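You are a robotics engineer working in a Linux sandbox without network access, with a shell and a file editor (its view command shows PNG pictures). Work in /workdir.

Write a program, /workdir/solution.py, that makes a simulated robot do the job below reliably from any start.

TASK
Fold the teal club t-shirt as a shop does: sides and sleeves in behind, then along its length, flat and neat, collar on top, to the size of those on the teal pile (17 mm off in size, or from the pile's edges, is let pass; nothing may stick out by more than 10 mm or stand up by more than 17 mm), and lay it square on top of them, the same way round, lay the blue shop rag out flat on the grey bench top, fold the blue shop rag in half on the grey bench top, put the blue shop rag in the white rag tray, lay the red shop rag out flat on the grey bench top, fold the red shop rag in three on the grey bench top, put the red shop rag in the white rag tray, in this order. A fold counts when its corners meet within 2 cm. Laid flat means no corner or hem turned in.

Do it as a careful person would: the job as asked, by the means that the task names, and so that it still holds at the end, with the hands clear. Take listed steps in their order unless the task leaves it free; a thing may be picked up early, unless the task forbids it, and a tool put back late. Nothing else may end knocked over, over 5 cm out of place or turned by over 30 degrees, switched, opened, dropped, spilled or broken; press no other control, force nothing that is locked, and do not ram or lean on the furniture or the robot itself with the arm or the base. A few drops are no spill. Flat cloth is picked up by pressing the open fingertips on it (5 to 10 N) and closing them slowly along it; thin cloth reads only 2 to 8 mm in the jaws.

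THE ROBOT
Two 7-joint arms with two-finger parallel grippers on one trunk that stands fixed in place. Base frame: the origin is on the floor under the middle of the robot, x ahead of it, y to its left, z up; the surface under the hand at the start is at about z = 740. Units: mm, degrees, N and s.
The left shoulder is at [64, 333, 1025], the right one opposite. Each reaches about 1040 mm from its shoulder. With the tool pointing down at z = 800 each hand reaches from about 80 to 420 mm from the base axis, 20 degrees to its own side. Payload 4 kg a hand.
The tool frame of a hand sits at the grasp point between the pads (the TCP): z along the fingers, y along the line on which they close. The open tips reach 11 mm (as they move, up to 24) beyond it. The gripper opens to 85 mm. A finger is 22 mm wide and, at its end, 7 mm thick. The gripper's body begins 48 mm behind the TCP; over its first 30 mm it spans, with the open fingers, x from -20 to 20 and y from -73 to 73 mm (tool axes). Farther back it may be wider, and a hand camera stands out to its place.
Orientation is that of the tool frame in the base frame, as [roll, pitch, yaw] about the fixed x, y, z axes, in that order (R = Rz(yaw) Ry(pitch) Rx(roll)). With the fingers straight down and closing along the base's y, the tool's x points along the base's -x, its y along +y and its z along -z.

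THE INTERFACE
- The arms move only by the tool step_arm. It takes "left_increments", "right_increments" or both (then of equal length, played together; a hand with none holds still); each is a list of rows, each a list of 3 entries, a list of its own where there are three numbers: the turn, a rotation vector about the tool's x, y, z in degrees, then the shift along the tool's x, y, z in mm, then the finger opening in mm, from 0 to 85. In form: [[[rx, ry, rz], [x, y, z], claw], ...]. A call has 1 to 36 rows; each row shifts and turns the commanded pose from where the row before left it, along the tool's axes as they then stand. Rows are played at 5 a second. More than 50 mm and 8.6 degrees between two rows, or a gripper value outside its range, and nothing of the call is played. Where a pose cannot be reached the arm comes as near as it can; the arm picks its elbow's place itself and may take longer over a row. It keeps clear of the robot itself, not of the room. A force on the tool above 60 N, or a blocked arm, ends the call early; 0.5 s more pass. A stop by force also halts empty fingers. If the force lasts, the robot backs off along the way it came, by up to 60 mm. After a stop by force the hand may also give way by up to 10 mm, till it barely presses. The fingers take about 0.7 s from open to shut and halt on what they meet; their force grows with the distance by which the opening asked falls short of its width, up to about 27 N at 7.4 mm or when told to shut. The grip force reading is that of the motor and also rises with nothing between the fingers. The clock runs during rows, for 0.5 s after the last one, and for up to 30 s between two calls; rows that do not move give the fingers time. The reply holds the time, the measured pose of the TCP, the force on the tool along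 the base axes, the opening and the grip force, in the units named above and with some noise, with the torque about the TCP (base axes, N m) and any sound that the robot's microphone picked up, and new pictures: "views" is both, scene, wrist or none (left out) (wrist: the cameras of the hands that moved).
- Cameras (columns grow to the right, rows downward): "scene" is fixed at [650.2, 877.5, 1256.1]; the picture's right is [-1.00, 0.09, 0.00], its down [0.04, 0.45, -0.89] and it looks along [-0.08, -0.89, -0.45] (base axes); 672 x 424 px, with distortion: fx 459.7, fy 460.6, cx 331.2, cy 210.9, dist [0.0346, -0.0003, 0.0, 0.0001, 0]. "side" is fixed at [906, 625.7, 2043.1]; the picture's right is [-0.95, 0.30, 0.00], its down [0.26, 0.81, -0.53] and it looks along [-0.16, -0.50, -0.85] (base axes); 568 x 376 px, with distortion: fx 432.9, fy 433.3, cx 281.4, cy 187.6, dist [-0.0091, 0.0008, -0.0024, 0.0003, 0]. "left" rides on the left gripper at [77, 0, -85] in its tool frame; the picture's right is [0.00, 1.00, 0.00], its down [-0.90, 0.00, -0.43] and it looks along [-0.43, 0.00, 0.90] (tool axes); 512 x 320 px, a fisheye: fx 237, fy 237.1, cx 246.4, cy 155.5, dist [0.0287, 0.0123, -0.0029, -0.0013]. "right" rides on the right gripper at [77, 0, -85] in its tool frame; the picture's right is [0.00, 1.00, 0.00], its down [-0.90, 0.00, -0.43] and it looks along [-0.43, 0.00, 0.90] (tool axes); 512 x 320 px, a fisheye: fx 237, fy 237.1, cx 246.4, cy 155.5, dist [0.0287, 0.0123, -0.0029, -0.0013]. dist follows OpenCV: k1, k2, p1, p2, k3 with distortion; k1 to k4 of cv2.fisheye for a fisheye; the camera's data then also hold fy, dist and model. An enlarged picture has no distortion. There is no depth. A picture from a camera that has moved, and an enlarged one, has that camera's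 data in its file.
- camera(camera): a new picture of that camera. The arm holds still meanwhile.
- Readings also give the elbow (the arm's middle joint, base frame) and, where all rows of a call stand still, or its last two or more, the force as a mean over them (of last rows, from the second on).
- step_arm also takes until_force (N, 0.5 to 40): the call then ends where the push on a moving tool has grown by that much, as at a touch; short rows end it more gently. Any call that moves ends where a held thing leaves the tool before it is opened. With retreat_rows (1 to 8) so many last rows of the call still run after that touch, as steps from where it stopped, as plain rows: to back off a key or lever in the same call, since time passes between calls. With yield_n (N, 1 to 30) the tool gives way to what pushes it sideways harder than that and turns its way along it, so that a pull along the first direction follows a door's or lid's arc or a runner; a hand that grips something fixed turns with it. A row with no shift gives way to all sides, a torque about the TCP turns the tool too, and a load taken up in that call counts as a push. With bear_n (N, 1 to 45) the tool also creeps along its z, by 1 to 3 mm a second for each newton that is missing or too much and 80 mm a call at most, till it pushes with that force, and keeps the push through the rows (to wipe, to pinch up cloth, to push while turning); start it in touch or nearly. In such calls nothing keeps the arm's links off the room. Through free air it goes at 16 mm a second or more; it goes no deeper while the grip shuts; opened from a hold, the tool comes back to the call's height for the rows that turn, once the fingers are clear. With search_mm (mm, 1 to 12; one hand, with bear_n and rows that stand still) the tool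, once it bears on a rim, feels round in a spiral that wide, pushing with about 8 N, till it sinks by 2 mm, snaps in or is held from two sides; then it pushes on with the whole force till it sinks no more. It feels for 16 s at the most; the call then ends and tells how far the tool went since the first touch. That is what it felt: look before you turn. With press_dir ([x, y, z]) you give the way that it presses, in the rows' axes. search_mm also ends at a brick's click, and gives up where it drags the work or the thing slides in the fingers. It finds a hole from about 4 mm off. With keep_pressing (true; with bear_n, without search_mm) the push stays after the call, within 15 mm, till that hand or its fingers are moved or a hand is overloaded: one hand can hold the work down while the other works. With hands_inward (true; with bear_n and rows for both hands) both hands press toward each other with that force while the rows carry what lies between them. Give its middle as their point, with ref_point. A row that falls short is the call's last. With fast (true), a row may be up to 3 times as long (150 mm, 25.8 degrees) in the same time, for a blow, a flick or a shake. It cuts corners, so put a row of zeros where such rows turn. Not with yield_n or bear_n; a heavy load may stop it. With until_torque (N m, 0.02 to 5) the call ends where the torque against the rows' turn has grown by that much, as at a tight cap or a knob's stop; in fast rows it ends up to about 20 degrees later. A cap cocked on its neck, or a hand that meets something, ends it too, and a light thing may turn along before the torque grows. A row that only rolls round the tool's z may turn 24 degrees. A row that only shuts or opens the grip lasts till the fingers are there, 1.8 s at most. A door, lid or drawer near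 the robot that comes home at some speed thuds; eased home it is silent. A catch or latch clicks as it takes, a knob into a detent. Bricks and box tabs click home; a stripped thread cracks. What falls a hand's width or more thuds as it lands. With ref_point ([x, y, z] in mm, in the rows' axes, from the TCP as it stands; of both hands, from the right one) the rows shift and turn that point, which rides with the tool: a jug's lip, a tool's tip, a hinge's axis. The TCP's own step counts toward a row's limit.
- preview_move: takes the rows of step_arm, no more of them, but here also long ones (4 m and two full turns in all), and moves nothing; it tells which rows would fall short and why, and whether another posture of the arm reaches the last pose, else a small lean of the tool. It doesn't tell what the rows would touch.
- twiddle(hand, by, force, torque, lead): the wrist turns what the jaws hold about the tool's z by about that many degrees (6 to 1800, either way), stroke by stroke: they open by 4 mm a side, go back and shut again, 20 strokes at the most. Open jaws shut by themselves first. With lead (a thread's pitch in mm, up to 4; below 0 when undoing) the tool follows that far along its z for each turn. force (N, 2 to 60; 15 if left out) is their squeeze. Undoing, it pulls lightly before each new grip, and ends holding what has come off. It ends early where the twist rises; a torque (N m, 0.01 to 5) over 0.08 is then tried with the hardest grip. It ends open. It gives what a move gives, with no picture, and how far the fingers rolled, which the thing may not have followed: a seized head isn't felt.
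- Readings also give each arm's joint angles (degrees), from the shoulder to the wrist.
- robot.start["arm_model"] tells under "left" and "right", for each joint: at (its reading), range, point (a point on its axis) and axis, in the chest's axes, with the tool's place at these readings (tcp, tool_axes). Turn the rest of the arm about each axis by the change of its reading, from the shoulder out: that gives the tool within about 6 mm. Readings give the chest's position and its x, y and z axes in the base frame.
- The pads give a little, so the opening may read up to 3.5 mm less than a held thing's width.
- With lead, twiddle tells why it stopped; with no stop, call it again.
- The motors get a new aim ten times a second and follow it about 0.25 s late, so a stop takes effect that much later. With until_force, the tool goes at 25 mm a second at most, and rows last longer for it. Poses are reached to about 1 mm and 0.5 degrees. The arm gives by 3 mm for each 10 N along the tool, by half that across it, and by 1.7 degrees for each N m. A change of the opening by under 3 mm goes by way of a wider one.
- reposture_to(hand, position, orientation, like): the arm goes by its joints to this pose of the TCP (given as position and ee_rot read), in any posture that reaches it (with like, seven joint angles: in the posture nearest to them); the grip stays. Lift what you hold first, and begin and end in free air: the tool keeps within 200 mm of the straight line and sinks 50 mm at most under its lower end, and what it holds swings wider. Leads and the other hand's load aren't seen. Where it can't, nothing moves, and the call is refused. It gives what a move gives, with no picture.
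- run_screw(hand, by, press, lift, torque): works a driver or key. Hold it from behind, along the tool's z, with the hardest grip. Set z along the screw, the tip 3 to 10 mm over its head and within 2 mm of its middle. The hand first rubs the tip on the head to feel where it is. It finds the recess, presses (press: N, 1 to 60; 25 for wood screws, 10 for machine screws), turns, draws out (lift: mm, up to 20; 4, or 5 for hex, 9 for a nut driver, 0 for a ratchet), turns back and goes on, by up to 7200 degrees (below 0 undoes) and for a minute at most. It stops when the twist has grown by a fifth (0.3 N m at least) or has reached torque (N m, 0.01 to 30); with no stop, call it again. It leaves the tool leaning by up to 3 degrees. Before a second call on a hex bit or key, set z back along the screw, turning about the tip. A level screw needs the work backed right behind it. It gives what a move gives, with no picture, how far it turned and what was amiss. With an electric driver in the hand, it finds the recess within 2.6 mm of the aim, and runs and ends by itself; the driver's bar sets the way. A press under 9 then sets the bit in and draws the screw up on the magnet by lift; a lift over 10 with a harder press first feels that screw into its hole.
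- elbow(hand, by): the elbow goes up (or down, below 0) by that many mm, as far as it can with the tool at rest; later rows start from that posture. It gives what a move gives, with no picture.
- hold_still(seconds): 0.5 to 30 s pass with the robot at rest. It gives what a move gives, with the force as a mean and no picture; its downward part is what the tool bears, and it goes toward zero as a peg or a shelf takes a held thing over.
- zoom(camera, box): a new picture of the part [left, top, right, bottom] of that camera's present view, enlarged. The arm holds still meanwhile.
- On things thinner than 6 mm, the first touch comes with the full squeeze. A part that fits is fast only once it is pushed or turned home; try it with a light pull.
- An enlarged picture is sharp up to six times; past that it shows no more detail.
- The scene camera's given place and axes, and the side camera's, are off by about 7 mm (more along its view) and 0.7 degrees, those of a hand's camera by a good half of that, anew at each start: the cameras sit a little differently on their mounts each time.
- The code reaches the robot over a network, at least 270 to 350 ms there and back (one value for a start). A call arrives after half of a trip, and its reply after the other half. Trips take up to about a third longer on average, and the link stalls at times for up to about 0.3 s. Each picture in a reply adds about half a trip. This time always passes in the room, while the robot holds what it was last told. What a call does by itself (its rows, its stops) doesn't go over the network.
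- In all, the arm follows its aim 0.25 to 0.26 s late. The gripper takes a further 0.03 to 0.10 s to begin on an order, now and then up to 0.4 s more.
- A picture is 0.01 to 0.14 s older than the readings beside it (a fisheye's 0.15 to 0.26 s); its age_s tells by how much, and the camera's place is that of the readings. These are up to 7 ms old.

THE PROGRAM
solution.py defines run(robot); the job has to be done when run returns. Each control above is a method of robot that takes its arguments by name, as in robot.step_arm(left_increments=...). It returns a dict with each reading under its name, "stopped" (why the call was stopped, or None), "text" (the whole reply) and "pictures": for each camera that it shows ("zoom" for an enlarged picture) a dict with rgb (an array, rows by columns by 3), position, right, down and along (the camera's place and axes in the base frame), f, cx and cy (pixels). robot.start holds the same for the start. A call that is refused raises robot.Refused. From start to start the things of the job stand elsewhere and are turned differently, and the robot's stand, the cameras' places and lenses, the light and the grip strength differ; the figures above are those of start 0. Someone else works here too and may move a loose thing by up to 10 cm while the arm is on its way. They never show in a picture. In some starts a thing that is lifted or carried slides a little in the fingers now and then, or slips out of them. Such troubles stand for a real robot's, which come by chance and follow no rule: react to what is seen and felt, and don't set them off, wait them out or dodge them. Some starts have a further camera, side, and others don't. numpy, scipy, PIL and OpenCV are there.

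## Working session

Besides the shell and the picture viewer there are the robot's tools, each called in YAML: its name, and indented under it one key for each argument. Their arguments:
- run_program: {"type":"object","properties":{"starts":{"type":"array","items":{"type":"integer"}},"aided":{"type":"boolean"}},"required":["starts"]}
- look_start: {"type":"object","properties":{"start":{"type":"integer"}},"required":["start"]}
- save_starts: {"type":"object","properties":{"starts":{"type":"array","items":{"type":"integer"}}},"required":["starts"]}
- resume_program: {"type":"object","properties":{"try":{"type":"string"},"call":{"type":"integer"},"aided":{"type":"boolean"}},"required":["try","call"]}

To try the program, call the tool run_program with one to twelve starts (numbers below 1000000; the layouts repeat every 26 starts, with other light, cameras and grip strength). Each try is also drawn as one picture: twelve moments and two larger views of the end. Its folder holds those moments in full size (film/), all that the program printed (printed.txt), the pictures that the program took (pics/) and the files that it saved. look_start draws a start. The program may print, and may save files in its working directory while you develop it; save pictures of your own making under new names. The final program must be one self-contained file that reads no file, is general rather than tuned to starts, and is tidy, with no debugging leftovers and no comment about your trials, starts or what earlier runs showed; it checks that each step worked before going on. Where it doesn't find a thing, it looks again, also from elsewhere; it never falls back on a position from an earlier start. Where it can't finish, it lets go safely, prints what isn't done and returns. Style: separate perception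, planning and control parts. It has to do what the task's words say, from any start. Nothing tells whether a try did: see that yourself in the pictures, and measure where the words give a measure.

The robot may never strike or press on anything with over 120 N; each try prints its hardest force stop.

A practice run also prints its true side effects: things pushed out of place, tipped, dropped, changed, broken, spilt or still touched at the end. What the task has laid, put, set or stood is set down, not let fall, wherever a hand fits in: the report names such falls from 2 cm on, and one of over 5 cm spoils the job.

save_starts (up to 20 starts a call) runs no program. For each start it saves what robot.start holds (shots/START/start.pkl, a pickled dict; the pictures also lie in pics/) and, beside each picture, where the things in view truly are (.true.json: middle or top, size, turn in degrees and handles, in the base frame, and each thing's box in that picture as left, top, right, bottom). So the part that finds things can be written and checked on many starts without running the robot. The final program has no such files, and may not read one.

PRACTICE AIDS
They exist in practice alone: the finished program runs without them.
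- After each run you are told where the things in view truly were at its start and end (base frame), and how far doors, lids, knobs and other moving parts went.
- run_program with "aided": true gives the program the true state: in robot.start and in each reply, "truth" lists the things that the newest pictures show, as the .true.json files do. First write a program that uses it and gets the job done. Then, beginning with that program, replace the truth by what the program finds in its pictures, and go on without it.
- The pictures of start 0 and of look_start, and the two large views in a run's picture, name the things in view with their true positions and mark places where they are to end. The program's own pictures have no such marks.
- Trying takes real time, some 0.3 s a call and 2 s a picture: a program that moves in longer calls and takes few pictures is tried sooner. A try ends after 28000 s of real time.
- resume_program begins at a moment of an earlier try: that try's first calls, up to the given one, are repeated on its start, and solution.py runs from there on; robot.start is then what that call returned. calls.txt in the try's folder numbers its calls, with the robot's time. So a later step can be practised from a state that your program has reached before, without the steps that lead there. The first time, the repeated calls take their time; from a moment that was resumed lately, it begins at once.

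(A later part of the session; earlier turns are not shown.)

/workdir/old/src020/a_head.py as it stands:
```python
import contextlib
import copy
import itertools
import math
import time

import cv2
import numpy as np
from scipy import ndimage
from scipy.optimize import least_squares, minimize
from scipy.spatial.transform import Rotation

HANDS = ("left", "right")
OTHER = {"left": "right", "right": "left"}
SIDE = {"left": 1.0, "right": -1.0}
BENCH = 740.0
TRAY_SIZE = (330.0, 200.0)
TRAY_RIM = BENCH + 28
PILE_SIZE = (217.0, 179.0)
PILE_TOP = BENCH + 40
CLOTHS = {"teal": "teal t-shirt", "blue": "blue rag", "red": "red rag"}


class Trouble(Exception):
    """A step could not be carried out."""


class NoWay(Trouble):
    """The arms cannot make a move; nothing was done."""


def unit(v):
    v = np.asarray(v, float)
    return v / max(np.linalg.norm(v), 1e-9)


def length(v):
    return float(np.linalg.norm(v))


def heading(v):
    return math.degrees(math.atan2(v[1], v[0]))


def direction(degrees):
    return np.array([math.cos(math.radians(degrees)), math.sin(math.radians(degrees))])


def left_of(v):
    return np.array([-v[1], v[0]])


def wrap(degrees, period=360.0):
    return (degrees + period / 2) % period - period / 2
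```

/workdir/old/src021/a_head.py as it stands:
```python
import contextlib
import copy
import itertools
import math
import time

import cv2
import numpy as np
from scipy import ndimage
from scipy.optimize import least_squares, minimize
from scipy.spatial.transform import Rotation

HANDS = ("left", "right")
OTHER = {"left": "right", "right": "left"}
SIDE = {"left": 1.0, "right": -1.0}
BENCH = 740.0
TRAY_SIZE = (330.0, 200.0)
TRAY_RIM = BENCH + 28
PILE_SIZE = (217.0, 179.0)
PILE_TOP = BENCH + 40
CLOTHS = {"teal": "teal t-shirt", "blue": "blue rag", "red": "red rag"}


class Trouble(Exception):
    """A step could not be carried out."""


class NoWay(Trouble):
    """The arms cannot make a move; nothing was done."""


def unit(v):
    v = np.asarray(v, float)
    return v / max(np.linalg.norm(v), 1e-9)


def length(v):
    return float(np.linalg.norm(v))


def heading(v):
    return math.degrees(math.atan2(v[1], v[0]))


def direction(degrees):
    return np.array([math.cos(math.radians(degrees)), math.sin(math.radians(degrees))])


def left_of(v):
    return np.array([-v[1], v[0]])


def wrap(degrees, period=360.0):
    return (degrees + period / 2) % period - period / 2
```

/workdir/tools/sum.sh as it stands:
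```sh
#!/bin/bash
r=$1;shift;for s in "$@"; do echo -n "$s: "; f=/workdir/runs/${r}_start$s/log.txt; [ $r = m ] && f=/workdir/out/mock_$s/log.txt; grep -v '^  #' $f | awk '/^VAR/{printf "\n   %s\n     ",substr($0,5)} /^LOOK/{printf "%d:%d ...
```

run_program:
  starts: [0,1,2,3,5,7,8,9,11,14,15,19]
  aided: true

```text
start 0: the program ran to its end; ended at 805 s after 225 calls; force stops 0; side effects: none; picture: runs/022_start0/film.png
truly, at the start (base frame, mm): teal club t-shirt middle [408.0, 25.0, 772.0], its own corners (two of the hem, then the upper outer ends) [[396.0, 103.0, 741.0], [411.0, 32.0, 741.0], [314.0, -33.0, 741.0], [479.0, 86.0, 741.0]], the middle of its top edge [393.0, -61.0, 745.0], 21% lying open; blue shop rag middle [627.0, 401.0, 756.0], its own corners [[677.0, 325.0, 741.0], [665.0, 438.0, 741.0], [523.0, 416.0, 741.0], [551.0, 303.0, 741.0]], 31% lying open; grey bench top top [610.0, -10.0, 740.0], turned -90.0 degrees; white rag tray top [341.0, -432.0, 744.0], turned -89.0 degrees; red shop rag middle [587.0, -444.0, 761.0], its own corners [[574.0, -444.0, 741.0], [520.0, -406.0, 761.0], [517.0, -448.0, 768.0], [705.0, -503.0, 752.0]], 22% lying open; white rag tray middle [341.0, -432.0, 754.0], turned -89.0 degrees
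truly, at the end (base frame, mm): teal club t-shirt middle [832.0, 67.0, 757.0], its own corners (two of the hem, then the upper outer ends) [[699.0, 45.0, 752.0], [891.0, 46.0, 750.0], [828.0, 312.0, 753.0], [830.0, -135.0, 754.0]], the middle of its top edge [800.0, 68.0, 775.0], 35% lying open; blue shop rag middle [359.0, -430.0, 747.0], its own corners [[414.0, -575.0, 745.0], [425.0, -302.0, 755.0], [422.0, -288.0, 745.0], [423.0, -559.0, 745.0]], 51% lying open; grey bench top top [610.0, -10.0, 740.0], turned -90.0 degrees; white rag tray top [341.0, -432.0, 744.0], turned -89.0 degrees; red shop rag middle [547.0, 101.0, 754.0], its own corners [[577.0, -32.0, 741.0], [555.0, 66.0, 763.0], [609.0, 244.0, 763.0], [475.0, 62.0, 750.0]], 33% lying open; white rag tray middle [341.0, -432.0, 754.0], turned -89.0 degrees

start 1: the program ran to its end; ended at 840 s after 253 calls; force stops 0; side effects: none; picture: runs/022_start1/film.png
truly, at the start (base frame, mm): teal club t-shirt middle [425.0, 122.0, 772.0], its own corners (two of the hem, then the upper outer ends) [[420.0, 201.0, 741.0], [429.0, 129.0, 741.0], [327.0, 72.0, 741.0], [502.0, 178.0, 741.0]], the middle of its top edge [403.0, 38.0, 745.0], 20% lying open; blue shop rag middle [637.0, 501.0, 773.0], its own corners [[694.0, 435.0, 766.0], [668.0, 539.0, 741.0], [542.0, 518.0, 782.0], [592.0, 403.0, 742.0]], 32% lying open; grey bench top top [610.0, 90.0, 740.0], turned -90.0 degrees; white rag tray top [335.0, -296.0, 744.0], turned -86.0 degrees; red shop rag middle [587.0, -344.0, 761.0], its own corners [[575.0, -344.0, 741.0], [520.0, -306.0, 761.0], [517.0, -348.0, 768.0], [706.0, -402.0, 752.0]], 22% lying open; white rag tray middle [335.0, -296.0, 754.0], turned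 -86.0 degrees
truly, at the end (base frame, mm): teal club t-shirt middle [824.0, 38.0, 758.0], its own corners (two of the hem, then the upper outer ends) [[828.0, 274.0, 763.0], [850.0, 136.0, 742.0], [801.0, -164.0, 751.0], [838.0, -51.0, 776.0]], the middle of its top edge [795.0, 4.0, 745.0], 30% lying open; blue shop rag middle [351.0, -294.0, 747.0], its own corners [[412.0, -431.0, 748.0], [405.0, -159.0, 748.0], [411.0, -155.0, 745.0], [383.0, -393.0, 749.0]], 48% lying open; grey bench top top [610.0, 90.0, 740.0], turned -90.0 degrees; white rag tray top [335.0, -296.0, 744.0], turned -86.0 degrees; red shop rag middle [326.0, -249.0, 756.0], its own corners [[292.0, -97.0, 744.0], [330.0, -176.0, 748.0], [339.0, -427.0, 753.0], [368.0, -172.0, 751.0]], 45% lying open; white rag tray middle [335.0, -296.0, 754.0], turned -86.0 degrees; folded club t-shirt middle [505.0, 532.0, 771.0], turned -82.0 degrees; folded club t-shirt middle [517.0, 541.0, 750.0], turned -85.0 degrees

start 2: the program ran to its end; ended at 699 s after 208 calls; force stops 0; side effects: none; picture: runs/022_start2/film.png
truly, at the start (base frame, mm): teal club t-shirt middle [433.0, 114.0, 772.0], its own corners (two of the hem, then the upper outer ends) [[422.0, 192.0, 741.0], [436.0, 121.0, 741.0], [338.0, 57.0, 741.0], [505.0, 174.0, 741.0]], the middle of its top edge [417.0, 28.0, 745.0], 20% lying open; blue shop rag middle [627.0, 501.0, 756.0], its own corners [[677.0, 425.0, 741.0], [665.0, 538.0, 741.0], [523.0, 516.0, 741.0], [551.0, 403.0, 741.0]], 31% lying open; grey bench top top [610.0, 90.0, 740.0], turned -90.0 degrees; white rag tray top [324.0, -340.0, 744.0], turned -93.0 degrees; red shop rag middle [587.0, -344.0, 761.0], its own corners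 [[574.0, -344.0, 741.0], [520.0, -306.0, 761.0], [517.0, -348.0, 768.0], [705.0, -403.0, 752.0]], 22% lying open; white rag tray middle [324.0, -340.0, 754.0], turned -93.0 degrees
truly, at the end (base frame, mm): teal club t-shirt middle [815.0, -6.0, 757.0], its own corners (two of the hem, then the upper outer ends) [[800.0, 60.0, 742.0], [833.0, 249.0, 754.0], [761.0, -83.0, 775.0], [848.0, -75.0, 741.0]], the middle of its top edge [749.0, -109.0, 742.0], 34% lying open; blue shop rag middle [419.0, 45.0, 744.0], its own corners [[433.0, 197.0, 741.0], [527.0, 163.0, 741.0], [494.0, -109.0, 741.0], [422.0, -46.0, 744.0]], 62% lying open; grey bench top top [610.0, 90.0, 740.0], turned -90.0 degrees; white rag tray top [324.0, -340.0, 744.0], turned -93.0 degrees; red shop rag middle [593.0, -311.0, 754.0], its own corners [[568.0, -340.0, 741.0], [528.0, -281.0, 744.0], [548.0, -237.0, 741.0], [712.0, -371.0, 753.0]], 29% lying open; white rag tray middle [324.0, -340.0, 754.0], turned -93.0 degrees; folded club t-shirt middle [370.0, 485.0, 771.0], turned -102.0 degrees; folded club t-shirt middle [380.0, 483.0, 750.0], turned -104.0 degrees

start 3: the program ran to its end; ended at 747 s after 239 calls; force stops 0; side effects: none; picture: runs/022_start3/film.png
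truly, at the start (base frame, mm): teal club t-shirt middle [436.0, 49.0, 772.0], its own corners (two of the hem, then the upper outer ends) [[433.0, 128.0, 741.0], [440.0, 56.0, 741.0], [337.0, 1.0, 741.0], [514.0, 102.0, 741.0]], the middle of its top edge [412.0, -35.0, 745.0], 20% lying open; blue shop rag middle [634.0, 394.0, 762.0], its own corners [[681.0, 325.0, 743.0], [665.0, 438.0, 741.0], [538.0, 431.0, 794.0], [563.0, 297.0, 741.0]], 27% lying open; grey bench top top [610.0, -10.0, 740.0], turned -90.0 degrees; white rag tray top [334.0, -434.0, 744.0], turned -95.0 degrees; red shop rag middle [587.0, -444.0, 761.0], its own corners [[574.0, -444.0, 741.0], [520.0, -406.0, 761.0], [517.0, -448.0, 768.0], [705.0, -503.0, 752.0]], 22% lying open; white rag tray middle [334.0, -434.0, 754.0], turned -95.0 degrees
truly, at the end (base frame, mm): teal club t-shirt middle [846.0, -95.0, 752.0], its own corners (two of the hem, then the upper outer ends) [[831.0, 110.0, 766.0], [866.0, -90.0, 770.0], [706.0, -242.0, 741.0], [794.0, -118.0, 741.0]], the middle of its top edge [865.0, -254.0, 745.0], 37% lying open; blue shop rag middle [341.0, -432.0, 747.0], its own corners [[386.0, -574.0, 749.0], [406.0, -565.0, 745.0], [411.0, -302.0, 746.0], [410.0, -300.0, 747.0]], 50% lying open; grey bench top top [610.0, -10.0, 740.0], turned -90.0 degrees; white rag tray top [333.0, -436.0, 744.0], turned -95.0 degrees; red shop rag middle [627.0, 50.0, 746.0], its own corners [[670.0, -121.0, 768.0], [511.0, 13.0, 748.0], [665.0, 228.0, 741.0], [550.0, 87.0, 747.0]], 45% lying open; white rag tray middle [333.0, -436.0, 754.0], turned -95.0 degrees

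start 5: the program ran to its end; ended at 754 s after 234 calls; force stops 0; side effects: none; picture: runs/022_start5/film.png
truly, at the start (base frame, mm): teal club t-shirt middle [407.0, 43.0, 772.0], its own corners (two of the hem, then the upper outer ends) [[400.0, 122.0, 741.0], [411.0, 50.0, 741.0], [310.0, -9.0, 741.0], [483.0, 100.0, 741.0]], the middle of its top edge [387.0, -41.0, 745.0], 21% lying open; blue shop rag middle [629.0, 398.0, 758.0], its own corners [[679.0, 325.0, 741.0], [665.0, 438.0, 741.0], [529.0, 420.0, 758.0], [556.0, 297.0, 741.0]], 29% lying open; grey bench top top [610.0, -10.0, 740.0], turned -90.0 degrees; white rag tray top [321.0, -431.0, 744.0], turned -89.0 degrees; red shop rag middle [587.0, -444.0, 761.0], its own corners [[574.0, -444.0, 741.0], [520.0, -406.0, 761.0], [517.0, -448.0, 768.0], [705.0, -503.0, 752.0]], 22% lying open; white rag tray middle [321.0, -431.0, 754.0], turned -89.0 degrees
truly, at the end (base frame, mm): teal club t-shirt middle [408.0, 392.0, 795.0], its own corners (two of the hem, then the upper outer ends) [[505.0, 463.0, 784.0], [469.0, 324.0, 788.0], [439.0, 398.0, 787.0], [447.0, 371.0, 793.0]], the middle of its top edge [520.0, 373.0, 783.0], 29% lying open; blue shop rag middle [330.0, -428.0, 747.0], its own corners [[396.0, -566.0, 745.0], [376.0, -567.0, 745.0], [400.0, -295.0, 745.0], [399.0, -296.0, 747.0]], 51% lying open; grey bench top top [610.0, -10.0, 740.0], turned -90.0 degrees; white rag tray top [321.0, -431.0, 744.0], turned -89.0 degrees; red shop rag middle [536.0, 131.0, 749.0], its own corners [[586.0, 47.0, 746.0], [610.0, 270.0, 741.0], [611.0, 55.0, 741.0], [427.0, 40.0, 765.0]], 38% lying open; white rag tray middle [321.0, -431.0, 754.0],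 turned -89.0 degrees; folded club t-shirt middle [407.0, 396.0, 771.0], turned -95.0 degrees; folded club t-shirt middle [417.0, 394.0, 750.0], turned -98.0 degrees

start 7: the program ran to its end; ended at 788 s after 237 calls; force stops 0; side effects: none; picture: runs/022_start7/film.png
truly, at the start (base frame, mm): teal club t-shirt middle [444.0, 90.0, 772.0], its own corners (two of the hem, then the upper outer ends) [[439.0, 169.0, 741.0], [448.0, 97.0, 741.0], [346.0, 40.0, 741.0], [521.0, 146.0, 741.0]], the middle of its top edge [423.0, 6.0, 745.0], 20% lying open; blue shop rag middle [627.0, 451.0, 756.0], its own corners [[677.0, 375.0, 741.0], [665.0, 488.0, 741.0], [523.0, 466.0, 741.0], [551.0, 353.0, 741.0]], 31% lying open; grey bench top top [610.0, 40.0, 740.0], turned -90.0 degrees; white rag tray top [320.0, -361.0, 744.0], turned -90.0 degrees; red shop rag middle [587.0, -394.0, 761.0], its own corners [[574.0, -394.0, 741.0], [520.0, -356.0, 761.0], [517.0, -398.0, 768.0], [705.0, -453.0, 752.0]], 22% lying open; white rag tray middle [320.0, -361.0, 754.0], turned -90.0 degrees
truly, at the end (base frame, mm): teal club t-shirt middle [816.0, -22.0, 754.0], its own corners (two of the hem, then the upper outer ends) [[831.0, 251.0, 755.0], [844.0, 23.0, 741.0], [711.0, -199.0, 741.0], [801.0, -7.0, 741.0]], the middle of its top edge [809.0, -102.0, 746.0], 32% lying open; blue shop rag middle [318.0, -359.0, 750.0], its own corners [[401.0, -496.0, 745.0], [392.0, -231.0, 745.0], [377.0, -226.0, 745.0], [328.0, -463.0, 745.0]], 51% lying open; grey bench top top [610.0, 40.0, 740.0], turned -90.0 degrees; white rag tray top [319.0, -361.0, 744.0], turned -90.0 degrees; red shop rag middle [405.0, 31.0, 744.0], its own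 corners [[452.0, -98.0, 750.0], [380.0, -106.0, 741.0], [375.0, 171.0, 741.0], [402.0, 163.0, 746.0]], 39% lying open; white rag tray middle [319.0, -361.0, 754.0], turned -90.0 degrees; folded club t-shirt middle [379.0, 468.0, 771.0], turned -62.0 degrees; folded club t-shirt middle [385.0, 473.0, 750.0], turned -65.0 degrees

start 8: the program ran to its end; ended at 749 s after 225 calls; force stops 0; side effects: none; picture: runs/022_start8/film.png
truly, at the start (base frame, mm): teal club t-shirt middle [430.0, 137.0, 772.0], its own corners (two of the hem, then the upper outer ends) [[428.0, 216.0, 741.0], [434.0, 144.0, 741.0], [330.0, 91.0, 741.0], [509.0, 189.0, 741.0]], the middle of its top edge [405.0, 54.0, 745.0], 21% lying open; blue shop rag middle [636.0, 497.0, 765.0], its own corners [[679.0, 426.0, 741.0], [665.0, 538.0, 741.0], [529.0, 528.0, 786.0], [575.0, 391.0, 750.0]], 27% lying open; grey bench top top [610.0, 90.0, 740.0], turned -90.0 degrees; white rag tray top [328.0, -214.0, 744.0], turned 87.0 degrees; red shop rag middle [587.0, -344.0, 761.0], its own corners [[575.0, -344.0, 741.0], [520.0, -306.0, 761.0], [517.0, -348.0, 768.0], [706.0, -402.0, 752.0]], 22% lying open; white rag tray middle [328.0, -214.0, 754.0], turned 87.0 degrees
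truly, at the end (base frame, mm): teal club t-shirt middle [818.0, 2.0, 754.0], its own corners (two of the hem, then the upper outer ends) [[786.0, 77.0, 742.0], [832.0, 263.0, 755.0], [836.0, -51.0, 747.0], [737.0, -42.0, 744.0]], the middle of its top edge [835.0, -172.0, 742.0], 36% lying open; blue shop rag middle [344.0, -211.0, 746.0], its own corners [[398.0, -349.0, 745.0], [402.0, -344.0, 745.0], [413.0, -79.0, 755.0], [412.0, -83.0, 745.0]], 51% lying open; grey bench top top [610.0, 90.0, 740.0], turned -90.0 degrees; white rag tray top [328.0, -214.0, 744.0], turned 87.0 degrees; red shop rag middle [325.0, -211.0, 755.0], its own corners [[291.0, -86.0, 749.0], [268.0, -335.0, 755.0], [368.0, -347.0, 764.0], [383.0, -84.0, 751.0]], 34% lying open; white rag tray middle [328.0, -214.0, 754.0], turned 87.0 degrees; folded club t-shirt middle [465.0, 477.0, 771.0], turned -90.0 degrees; folded club t-shirt middle [476.0, 479.0, 750.0], turned -93.0 degrees

start 9: the program ran to its end; ended at 581 s after 186 calls; force stops 0; side effects: none; picture: runs/022_start9/film.png
truly, at the start (base frame, mm): teal club t-shirt middle [431.0, 111.0, 772.0], its own corners (two of the hem, then the upper outer ends) [[419.0, 189.0, 741.0], [434.0, 118.0, 741.0], [336.0, 54.0, 741.0], [503.0, 172.0, 741.0]], the middle of its top edge [415.0, 26.0, 745.0], 21% lying open; blue shop rag middle [627.0, 501.0, 756.0], its own corners [[677.0, 425.0, 741.0], [665.0, 538.0, 741.0], [523.0, 516.0, 741.0], [551.0, 403.0, 741.0]], 31% lying open; grey bench top top [610.0, 90.0, 740.0], turned -90.0 degrees; white rag tray top [327.0, -319.0, 744.0], turned -90.0 degrees; red shop rag middle [587.0, -344.0, 761.0], its own corners [[575.0, -344.0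, 741.0], [520.0, -306.0, 761.0], [517.0, -348.0, 768.0], [706.0, -402.0, 752.0]], 22% lying open; white rag tray middle [327.0, -319.0, 754.0], turned -90.0 degrees
truly, at the end (base frame, mm): teal club t-shirt middle [370.0, 488.0, 794.0], its own corners (two of the hem, then the upper outer ends) [[454.0, 542.0, 805.0], [466.0, 437.0, 808.0], [401.0, 506.0, 787.0], [400.0, 438.0, 802.0]], the middle of its top edge [474.0, 514.0, 796.0], 28% lying open; blue shop rag middle [527.0, 57.0, 746.0], its own corners [[666.0, -75.0, 749.0], [467.0, 12.0, 742.0], [461.0, 233.0, 767.0], [429.0, -23.0, 741.0]], 54% lying open; grey bench top top [610.0, 90.0, 740.0], turned -90.0 degrees; white rag tray top [327.0, -319.0, 744.0], turned -90.0 degrees; red shop rag middle [583.0, -316.0, 757.0], its own corners [[564.0, -324.0, 741.0], [521.0, -271.0, 756.0], [512.0, -301.0, 762.0], [699.0, -391.0, 760.0]], 25% lying open; white rag tray middle [327.0, -319.0, 754.0], turned -90.0 degrees

start 11: the program ran to its end; ended at 707 s after 195 calls; force stops 0; side effects: none; picture: runs/022_start11/film.png
truly, at the start (base frame, mm): teal club t-shirt middle [435.0, 107.0, 772.0], its own corners (two of the hem, then the upper outer ends) [[425.0, 185.0, 741.0], [438.0, 114.0, 741.0], [339.0, 51.0, 741.0], [508.0, 167.0, 741.0]], the middle of its top edge [418.0, 22.0, 745.0], 20% lying open; blue shop rag middle [630.0, 498.0, 758.0], its own corners [[680.0, 426.0, 741.0], [665.0, 538.0, 741.0], [529.0, 522.0, 776.0], [560.0, 395.0, 741.0]], 30% lying open; grey bench top top [610.0, 90.0, 740.0], turned -90.0 degrees; white rag tray top [333.0, -304.0, 744.0], turned -87.0 degrees; red shop rag middle [587.0, -344.0, 761.0], its own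 corners [[575.0, -344.0, 741.0], [520.0, -306.0, 761.0], [517.0, -348.0, 768.0], [706.0, -402.0, 752.0]], 22% lying open; white rag tray middle [333.0, -304.0, 754.0], turned -87.0 degrees
truly, at the end (base frame, mm): teal club t-shirt middle [404.0, 484.0, 795.0], its own corners (two of the hem, then the upper outer ends) [[515.0, 483.0, 790.0], [418.0, 358.0, 768.0], [408.0, 449.0, 789.0], [421.0, 438.0, 792.0]], the middle of its top edge [503.0, 433.0, 783.0], 30% lying open; blue shop rag middle [464.0, 155.0, 754.0], its own corners [[575.0, 199.0, 744.0], [425.0, -5.0, 747.0], [495.0, 155.0, 758.0], [472.0, 180.0, 771.0]], 34% lying open; grey bench top top [610.0, 90.0, 740.0], turned -90.0 degrees; white rag tray top [333.0, -304.0, 744.0], turned -87.0 degrees; red shop rag middle [585.0, -339.0, 756.0], its own corners [[574.0, -344.0, 741.0], [519.0, -314.0, 759.0], [512.0, -338.0, 764.0], [700.0, -405.0, 760.0]], 23% lying open; white rag tray middle [333.0, -304.0, 754.0], turned -87.0 degrees; folded club t-shirt middle [406.0, 486.0, 771.0], turned -119.0 degrees

start 14: the program ran to its end; ended at 760 s after 215 calls; force stops 0; side effects: none; picture: runs/022_start14/film.png
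truly, at the start (base frame, mm): teal club t-shirt middle [459.0, 107.0, 772.0], its own corners (two of the hem, then the upper outer ends) [[455.0, 186.0, 741.0], [463.0, 114.0, 741.0], [361.0, 58.0, 741.0], [536.0, 162.0, 741.0]], the middle of its top edge [437.0, 23.0, 745.0], 21% lying open; blue shop rag middle [632.0, 497.0, 758.0], its own corners [[680.0, 425.0, 742.0], [664.0, 538.0, 741.0], [535.0, 525.0, 776.0], [551.0, 403.0, 741.0]], 29% lying open; grey bench top top [610.0, 90.0, 740.0], turned -90.0 degrees; white rag tray top [413.0, -166.0, 744.0], turned 15.0 degrees; red shop rag middle [587.0, -344.0, 761.0], its own corners [[575.0, -344.0, 741.0], [520.0, -306.0, 761.0], [517.0, -348.0, 768.0], [706.0, -402.0, 752.0]], 22% lying open; white rag tray middle [413.0, -166.0, 754.0], turned 15.0 degrees
truly, at the end (base frame, mm): teal club t-shirt middle [402.0, 507.0, 793.0], its own corners (two of the hem, then the upper outer ends) [[434.0, 576.0, 766.0], [458.0, 389.0, 780.0], [412.0, 522.0, 788.0], [480.0, 509.0, 788.0]], the middle of its top edge [523.0, 498.0, 772.0], 31% lying open; blue shop rag middle [420.0, -197.0, 748.0], its own corners [[540.0, -232.0, 745.0], [550.0, -228.0, 745.0], [288.0, -270.0, 749.0], [315.0, -284.0, 759.0]], 47% lying open; grey bench top top [610.0, 90.0, 740.0], turned -90.0 degrees; white rag tray top [413.0, -166.0, 744.0], turned 15.0 degrees; red shop rag middle [390.0, -153.0, 759.0], its own corners [[290.0, -243.0, 749.0], [282.0, -128.0, 745.0], [392.0, -10.0, 741.0], [539.0, -189.0, 754.0]], 51% lying open; folded club t-shirt middle [403.0, 484.0, 771.0], turned -92.0 degrees; folded club t-shirt middle [414.0, 485.0, 750.0], turned -94.0 degrees; white rag tray middle [413.0, -166.0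, 754.0], turned 15.0 degrees

start 15: the program ran to its end; ended at 955 s after 270 calls; force stops 0; side effects: none; picture: runs/022_start15/film.png
truly, at the start (base frame, mm): teal club t-shirt middle [393.0, 112.0, 772.0], its own corners (two of the hem, then the upper outer ends) [[373.0, 189.0, 741.0], [395.0, 119.0, 741.0], [306.0, 44.0, 741.0], [457.0, 181.0, 741.0]], the middle of its top edge [387.0, 25.0, 745.0], 20% lying open; blue shop rag middle [639.0, 495.0, 767.0], its own corners [[680.0, 426.0, 743.0], [665.0, 538.0, 741.0], [528.0, 517.0, 782.0], [576.0, 401.0, 743.0]], 26% lying open; grey bench top top [610.0, 90.0, 740.0], turned -90.0 degrees; white rag tray top [343.0, -280.0, 744.0], turned -90.0 degrees; red shop rag middle [587.0, -344.0, 761.0], its own corners [[575.0, -344.0, 741.0], [520.0, -306.0, 761.0], [517.0, -348.0, 768.0], [706.0, -402.0, 752.0]], 22% lying open; white rag tray middle [343.0, -280.0, 754.0], turned -90.0 degrees
truly, at the end (base frame, mm): teal club t-shirt middle [490.0, 545.0, 796.0], its own corners (two of the hem, then the upper outer ends) [[539.0, 636.0, 771.0], [562.0, 459.0, 786.0], [513.0, 580.0, 801.0], [524.0, 519.0, 800.0]], the middle of its top edge [613.0, 551.0, 782.0], 31% lying open; blue shop rag middle [347.0, -280.0, 748.0], its own corners [[410.0, -419.0, 745.0], [405.0, -420.0, 745.0], [410.0, -146.0, 747.0], [403.0, -144.0, 747.0]], 47% lying open; grey bench top top [610.0, 90.0, 740.0], turned -90.0 degrees; white rag tray top [343.0, -280.0, 744.0], turned -90.0 degrees; red shop rag middle [480.0, 90.0, 749.0], its own corners [[544.0, 206.0, 743.0], [552.0, 4.0, 741.0], [441.0, -79.0, 741.0], [448.0, 63.0, 755.0]], 48% lying open; white rag tray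 middle [343.0, -280.0, 754.0], turned -90.0 degrees

start 19: the program ran to its end; ended at 561 s after 158 calls; force stops 0; side effects: none; picture: runs/022_start19/film.png
truly, at the start (base frame, mm): teal club t-shirt middle [409.0, 120.0, 772.0], its own corners (two of the hem, then the upper outer ends) [[398.0, 198.0, 741.0], [412.0, 127.0, 741.0], [314.0, 63.0, 741.0], [481.0, 180.0, 741.0]], the middle of its top edge [392.0, 34.0, 745.0], 21% lying open; blue shop rag middle [630.0, 498.0, 758.0], its own corners [[679.0, 425.0, 742.0], [665.0, 538.0, 741.0], [531.0, 528.0, 759.0], [562.0, 396.0, 741.0]], 29% lying open; grey bench top top [610.0, 90.0, 740.0], turned -90.0 degrees; white rag tray top [340.0, -200.0, 744.0], turned -91.0 degrees; red shop rag middle [587.0, -344.0, 761.0], its own corners [[574.0, -344.0, 741.0], [520.0, -306.0, 761.0], [517.0, -348.0, 768.0], [705.0, -403.0, 752.0]], 22% lying open; white rag tray middle [340.0, -200.0, 754.0], turned -91.0 degrees
truly, at the end (base frame, mm): teal club t-shirt middle [798.0, -16.0, 750.0], its own corners (two of the hem, then the upper outer ends) [[840.0, 262.0, 754.0], [971.0, 1.0, 746.0], [743.0, -223.0, 751.0], [794.0, -11.0, 741.0]], the middle of its top edge [790.0, -164.0, 742.0], 47% lying open; blue shop rag middle [460.0, 86.0, 749.0], its own corners [[469.0, -49.0, 741.0], [602.0, 136.0, 753.0], [399.0, 206.0, 741.0], [485.0, -16.0, 743.0]], 52% lying open; grey bench top top [610.0, 90.0, 740.0], turned -90.0 degrees; white rag tray top [340.0, -200.0, 744.0], turned -91.0 degrees; red shop rag middle [872.0, 102.0, 758.0], its own corners [[900.0, -52.0, 757.0], [847.0, 89.0, 800.0], [794.0, 148.0, 763.0], [927.0, 2.0, 745.0]], 32% lying open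; white rag tray middle [340.0, -200.0, 754.0], turned -91.0 degrees; folded club t-shirt middle [406.0, 483.0, 771.0], turned -107.0 degrees; folded club t-shirt middle [416.0, 484.0, 750.0], turned -109.0 degrees
```

```bash
cd /workdir; tools/sum.sh 022 0 1 2 3 5 7 8 9 11 14 15 19
```

```text
0: 1:22 draw 2:26 3:30 draw 4:48 draw 5:60 draw 6:59 draw 7:52 draw 8:66 lay 9:66 draw 10:65 lay 11:102 lay ![the t-shirt does not come to lie flat] 12:140 draw 13:51 
   blue var=V1 zb=0 cw=44 cd=34 cunroll=True dip=0 0.8
     14:25 draw 15:34 draw 16:40 hem-V1 17:73 FLAT fold 18:38 put 19:37 
   red var=V3 zb=0 cw=44 cd=34 cunroll=True dip=0 0.8
     20:17 draw 21:39 slant + 22:31 draw 23:32 draw 24:35 draw 25:29 slant 26:42 draw ![the red rag does not come to lie flat] 27:24 
1: 1:26 draw 2:25 3:30 draw 4:58 draw 5:79 draw 6:60 lay 7:112 lay 8:141 lay 9:143 fold 10:101 ![the hands cannot fold the second side] 11:101 draw 12:44 
   blue var=V2 zb=0 cw=44 cd=34 cunroll=True dip=0 0.8
     13:25 draw 14:40 hem-V2 15:54 hem-V2 16:73 hem-V2 17:73 hem-V2 18:72 hem-V2 19:74 FLAT fold 20:38 put 21:34 
   red var=V4 zb=-10 cw=44 cd=34 cunroll=False dip=0 0.8
     22:17 draw 23:39 slant 24:38 hem-V4 25:73 FLAT fold 26:24 put 27:32 28:10 
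2: 1:22 draw 2:29 3:30 draw 4:55 draw 5:66 lay 6:58 draw 7:57 lay 8:81 draw 9:43 draw 10:67 draw 11:70 lay ![the t-shirt does not come to lie flat] 12:108 draw 13:52 
   blue var=V3 zb=0 cw=44 cd=34 cunroll=True dip=0 0.8
     14:28 draw 15:53 hem-V3 16:70 part-V3 17:55 hem-V3 18:70 hem-V3 19:57 hem-V3 20:72 part-V3 ![the blue rag does not come to lie flat] 21:70 fold 22:45 ![the hands cannot put the blue rag in the tray] 
3: 1:20 draw 2:22 3:30 draw + 4:54 draw 5:61 lay 6:93 draw 7:65 lay 8:102 lay 9:141 fold 10:104 fold 11:78 fold ![an arm fell short] 12:79 draw 13:54 
   blue var=V4 zb=0 cw=44 cd=34 cunroll=True dip=0 0.8
     14:23 draw 15:46 hem-V4 + 16:73 FLAT fold 17:37 put 18:36 
   red var=V2 zb=-10 cw=44 cd=34 cunroll=True dip=0 1.0
     19:16 draw 20:31 slant 21:35 draw + 22:31 draw + 23:26 draw + + 24:26 draw 25:45 slant ![the red rag does not come to lie flat] 26:33 
5: 1:22 draw 2:26 3:30 draw 4:81 lay 5:138 lay 6:140 lay 7:142 fold 8:106 fold 9:74 fold 10:38 put 11:42 
   blue var=V1 zb=0 cw=36 cd=24 cunroll=True dip=3 0.8
     12:25 draw 13:40 slant 14:45 hem-V1 15:73 FLAT fold 16:36 put + 17:37 
   red var=V3 zb=0 cw=44 cd=34 cunroll=False dip=0 0.8
     18:17 draw 19:33 slant 20:32 hem-V3 21:42 slant 22:36 hem-V3 + 23:27 draw 24:23 draw ![the red rag does not come to lie flat] 25:28 
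7: 1:22 draw 2:28 3:30 draw + 4:61 draw 5:61 lay 6:104 lay 7:126 lay 8:129 lay 9:127 lay 10:127 lay 11:142 lay ![the t-shirt does not come to lie flat] 12:145 draw 13:48 
   blue var=V2 zb=0 cw=36 cd=24 cunroll=True dip=3 0.8
     14:27 draw 15:30 slant 16:42 draw 17:38 hem-V2 18:74 FLAT fold 19:39 put 20:37 
   red var=V4 zb=-10 cw=50 cd=42 cunroll=True dip=4 0.8
     21:17 draw 22:37 slant 23:50 hem-V4 24:74 FLAT fold + 25:27 ![the hands cannot put the red rag in the tray] 
8: 1:22 draw 2:25 3:30 draw 4:62 draw 5:51 lay 6:73 draw 7:56 lay 8:75 draw 9:59 lay 10:76 draw 11:56 lay ![the t-shirt does not come to lie flat] 12:78 draw 13:53 
   blue var=V3 zb=0 cw=36 cd=24 cunroll=True dip=3 0.8
     14:25 draw 15:28 draw 16:40 hem-V3 17:73 FLAT fold 18:38 put 19:37 
   red var=V1 zb=0 cw=44 cd=34 cunroll=True dip=0 1.0
     20:26 draw 21:24 draw 22:51 part-V1 23:60 hem-V1 24:71 hem-V1 25:71 FLAT fold 26:24 put 27:24 28:9 
9: 1:22 draw 2:29 3:30 draw 4:59 lay 5:120 lay 6:134 lay 7:145 fold + 8:103 fold 9:75 fold + 10:39 put 11:40 
   blue var=V4 zb=0 cw=36 cd=24 cunroll=True dip=3 0.8
     12:29 draw 13:58 hem-V4 14:75 hem-V4 15:75 part-V4 16:74 part-V4 17:74 slant 18:41 draw + ![the blue rag does not come to lie flat] 19:39 
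11: 1:22 draw 2:17 3:29 draw 4:60 draw 5:61 lay 6:98 lay 7:125 lay 8:142 lay 9:144 fold 10:104 fold 11:78 fold 12:39 put 13:41 
   blue var=V1 zb=0 cw=44 cd=34 cunroll=True dip=0 0.8
     14:17 draw 15:21 draw 16:34 draw 17:31 draw 18:36 hem-V1 + 19:44 draw 20:18 draw ![the blue rag does not come to lie flat] 21:25 
14: 1:21 draw 2:29 3:30 draw 4:58 lay 5:99 lay 6:144 fold 7:104 fold + 8:69 fold 9:39 turn 10:42 put 11:44 
   blue var=V2 zb=0 cw=44 cd=34 cunroll=True dip=0 0.8
     12:29 draw 13:45 slant 14:40 hem-V2 15:74 FLAT fold 16:37 put 17:35 
   red var=V4 zb=-10 cw=44 cd=34 cunroll=True dip=0 0.8
     18:17 draw 19:37 slant 20:58 hem-V4 21:74 FLAT fold 22:24 put 23:38 24:12 
15: 1:20 draw 2:26 3:30 draw + 4:56 draw 5:58 draw 6:67 lay 7:84 lay 8:128 lay 9:127 lay 10:133 lay 11:142 fold 12:99 fold 13:74 fold 14:41 put 15:46 
   blue var=V3 zb=0 cw=44 cd=34 cunroll=True dip=0 0.8
     16:25 draw 17:31 hem-V3 18:47 hem-V3 ![the fingers are empty] 19:49 hem-V3 20:72 FLAT fold 21:37 put 22:34 
   red var=V1 zb=0 cw=44 cd=34 cunroll=False dip=0 1.0
     23:17 draw 24:21 draw 25:29 hem-V1 26:33 draw + 27:25 draw 28:28 draw 29:24 draw ![the red rag does not come to lie flat] 30:34 
19: 1:22 draw 2:20 3:30 draw 4:51 draw 5:62 draw 6:67 lay 7:49 draw 8:52 lay 9:84 draw 10:63 lay 11:71 lay ![the t-shirt does not come to lie flat] 12:76 draw 13:43 
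   blue var=V4 zb=0 cw=44 cd=34 cunroll=True dip=0 0.8
     14:19 draw 15:23 draw + 16:28 draw 17:42 hem-V4 18:74 FLAT fold ![the fingers are empty] 
```

```bash
cd /workdir; ls; wc -l src/*.py; ls runs | tail -30
```

```text
exp
log.txt
old
out
pics
runs
shots
solution.py
src
start0
tools
    57 src/a_head.py
   212 src/b_kin.py
   174 src/d_cam.py
     2 src/dev_starts.py
   163 src/e_see.py
   201 src/f_fit.py
   327 src/g_plan.py
   339 src/h_ctl.py
   129 src/i_eyes.py
   122 src/j_moves.py
   246 src/k_job.py
   151 src/l_rags.py
    95 src/z_dev.py
  2218 total
020_start2
020_start3
020_start5
020_start7
020_start8
020_start9
021_start0
021_start1
021_start11
021_start14
021_start15
021_start19
021_start2
021_start3
021_start5
021_start7
021_start8
021_start9
022_start0
022_start1
022_start11
022_start14
022_start15
022_start19
022_start2
022_start3
022_start5
022_start7
022_start8
022_start9
```

```bash
cd /workdir; cat src/a_head.py src/j_moves.py
```

```text
import contextlib
import copy
import functools
import itertools
import math
import time

import cv2
import numpy as np
from scipy import ndimage
from scipy.optimize import least_squares, minimize
from scipy.spatial.transform import Rotation

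HANDS = ("left", "right")
OTHER = {"left": "right", "right": "left"}
SIDE = {"left": 1.0, "right": -1.0}
BENCH = 740.0
TRAY_SIZE = (330.0, 200.0)
TRAY_FLOOR = BENCH + 4
TRAY_RIM = BENCH + 28
PILE_SIZE = (217.0, 179.0)
PILE_TOP = BENCH + 40
CLOTHS = {"teal": "teal t-shirt", "blue": "blue rag", "red": "red rag"}


class Trouble(Exception):
    """A step could not be carried out."""


class NoWay(Trouble):
    """The arms cannot make a move; nothing was done."""


def unit(v):
    v = np.asarray(v, float)
    return v / max(np.linalg.norm(v), 1e-9)


def length(v):
    return float(np.linalg.norm(v))


def heading(v):
    return math.degrees(math.atan2(v[1], v[0]))


def direction(degrees):
    return np.array([math.cos(math.radians(degrees)), math.sin(math.radians(degrees))])


def left_of(v):
    return np.array([-v[1], v[0]])


def wrap(degrees, period=360.0):
    return (degrees + period / 2) % period - period / 2



# ======================================================================================
# The job
# ======================================================================================

def outline_points(polygon, step=40.0):
    """Points along a polygon's sides."""
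    return np.concatenate([np.linspace(a, b, 1 + int(length(b - a) / step), endpoint=False)
                           for a, b in zip(polygon, np.roll(polygon, -1, 0))])


def cover_points(polygon):
    """Points along a polygon's sides, and a few within."""
    rim = outline_points(polygon)
    return np.concatenate([rim, (rim[::3] + rim.mean(0)) / 2])


def within_reach(place):
    return np.clip(place, (270, -420), (790, 560))


class Worker:
    """The moves that the job is made of. Each returns where the cloth should then lie."""

    def __init__(self, robot):
        self.room = Room()
        self.body = Body(robot, self.room)
        self.eyes = Eyes(self.body)
        self.fingers = Fingers(self.body)

    def holds(self, move):
        if move.finger_gap(self.room) < 4:
            return None
        return plan_holds(self.body.arms, self.body.resting(), self.room, move.grips, move.stops)

    def take(self, name, moves):
        """Pinches the cloth for the first of these moves that the arms allow."""
        for move in moves:
            holds = self.holds(move)
            if holds:
                hook('plan', name, move.grips, holds, move.stops)
                with contextlib.suppress(NoWay):
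                    self.fingers.pinch(holds)
                    return holds, move
        raise NoWay(f"the hands cannot {name}")

    def move(self, name, moves):
        holds, move = self.take(name, moves)
        self.fingers.carry(holds, move.stops, first=True)
        self.fingers.let_go(holds, move)
        return move.result

    def draw_out(self, cloth, shape, grips, hang, home, bearings):
        """Lifts a cloth by the first of these grips that a hand can take, and lays it down drawn out long."""
        footprint = cover_points(np.array([(0, 30), (0, -30), (-hang / 2, -110), (-hang, -80), (-hang, 80), (-hang / 2, 110)]))

        def bother(places, bearing):
            return 0.3 * np.linalg.norm(places - direction(bearing) * hang / 2 - home, axis=1)

        def moves():
            placings = list(itertools.islice(self.room.placings(cloth, footprint, bearings, bother), 8))
            for some in (placings[:4], placings[4:]):
                for grip, (end, bearing, _) in itertools.product(grips, some):
                    above = within_reach(end - direction(bearing) * (hang + V['drag1']))
                    stops = hang_stops([grip], shape.centre, hang + grip.floor - BENCH, above[None], 0)
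                    stops += lay_stops(end[None], bearing, length(end - above), 0)
                    yield Move([grip], stops, direction(bearing), 20, result=(end + rotated(footprint, bearing), end))

        return self.move(f"draw the {CLOTHS[cloth]} out", moves())

    def lay_out(self, cloth, shape, grips, footprint, home, lead=None, wanted=None, targets=None, span=None, unroll=False):
        """Lifts a cloth by two grips, draws it taut and lays it down with the grips ahead.

        The footprint is the cloth as it should lie behind the grips. lead is the way that the cloth
        must go, as it lies now, for the right face to come up, and wanted is the best bearing.
        targets, if given, are the only places and bearings to choose from.
        """
        hang, middle = -footprint[:, 0].min(), (footprint.min(0) + footprint.max(0)) / 2
        gap = grips[0].held - grips[1].held
        line, span, footprint = unit(gap), span or length(gap), cover_points(footprint)

        def turn_for(bearing):
            if lead is None:
                return wrap(bearing - heading(left_of(line)), 180)
            return wrap(bearing - heading(left_of(line) * np.sign(left_of(line) @ lead)))

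        def crosses(bearing):
            apart = [rotated(gap, turn)[1] for turn in np.linspace(0, turn_for(bearing), 9)]
            return min(apart) < -115 and max(apart) > 115

        def bother(places, bearing):
            behind = places - direction(bearing) * (hang + 20)
            askew = abs(wrap(bearing, 180)) * 0.8 if wanted is None else abs(wrap(bearing - wanted)) * 1.5
            return (0.3 * np.linalg.norm(places + rotated(middle, bearing) - home, axis=1) + askew
                    + 0.6 * np.linalg.norm(behind - within_reach(behind), axis=1)
                    + 0.6 * np.linalg.norm(places - np.clip(places, (300, -300), (680, 330)), axis=1)
                    + 4 * max(abs(turn_for(bearing)) - 100, 0) + 1000 * crosses(bearing))

        def planned(end, bearing, width):
            turn, way = turn_for(bearing), direction(bearing)
            above = within_reach(end - way * (hang + V['drag2']))
            apart = np.outer((0.5, -0.5), rotated(line, turn))
            stops = hang_stops(grips, shape.centre, hang, above + apart * min(span - 8, length(gap) + 30), turn)
            stops += [Stop(above + apart * width, stops[-1].heights, turn)]
            stops += lay_stops(end + apart * width, bearing, length(end - above), turn)
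            return Move(grips, stops, [unit(way + side) for side in apart], V['uforth'] if unroll else V['wipe'], unroll, (end, bearing))

        if not self.holds(Move(grips, [Stop([grip.held for grip in grips], PILE_TOP + 60)], line, 0)):
            targets = []
        elif targets is None:
            targets = itertools.islice(self.room.placings(cloth, footprint, range(0, 360, 15), bother), 10)
        holds, move = self.take(f"lay the {CLOTHS[cloth]} out", (
            planned(end, bearing, span) for end, bearing, *_ in targets if abs(turn_for(bearing)) < 135 and not crosses(bearing)))
        end, bearing = move.result
        self.fingers.carry(holds, move.stops[:-3], first=True)
        width = self.fingers.stretch(holds, span + 70) - V['slack']
        hook('span', span, width)
        move = planned(end, bearing, width)
        self.fingers.carry(holds, move.stops[-3:])
        self.fingers.let_go(holds, move)
        return end + rotated(footprint, bearing)
```

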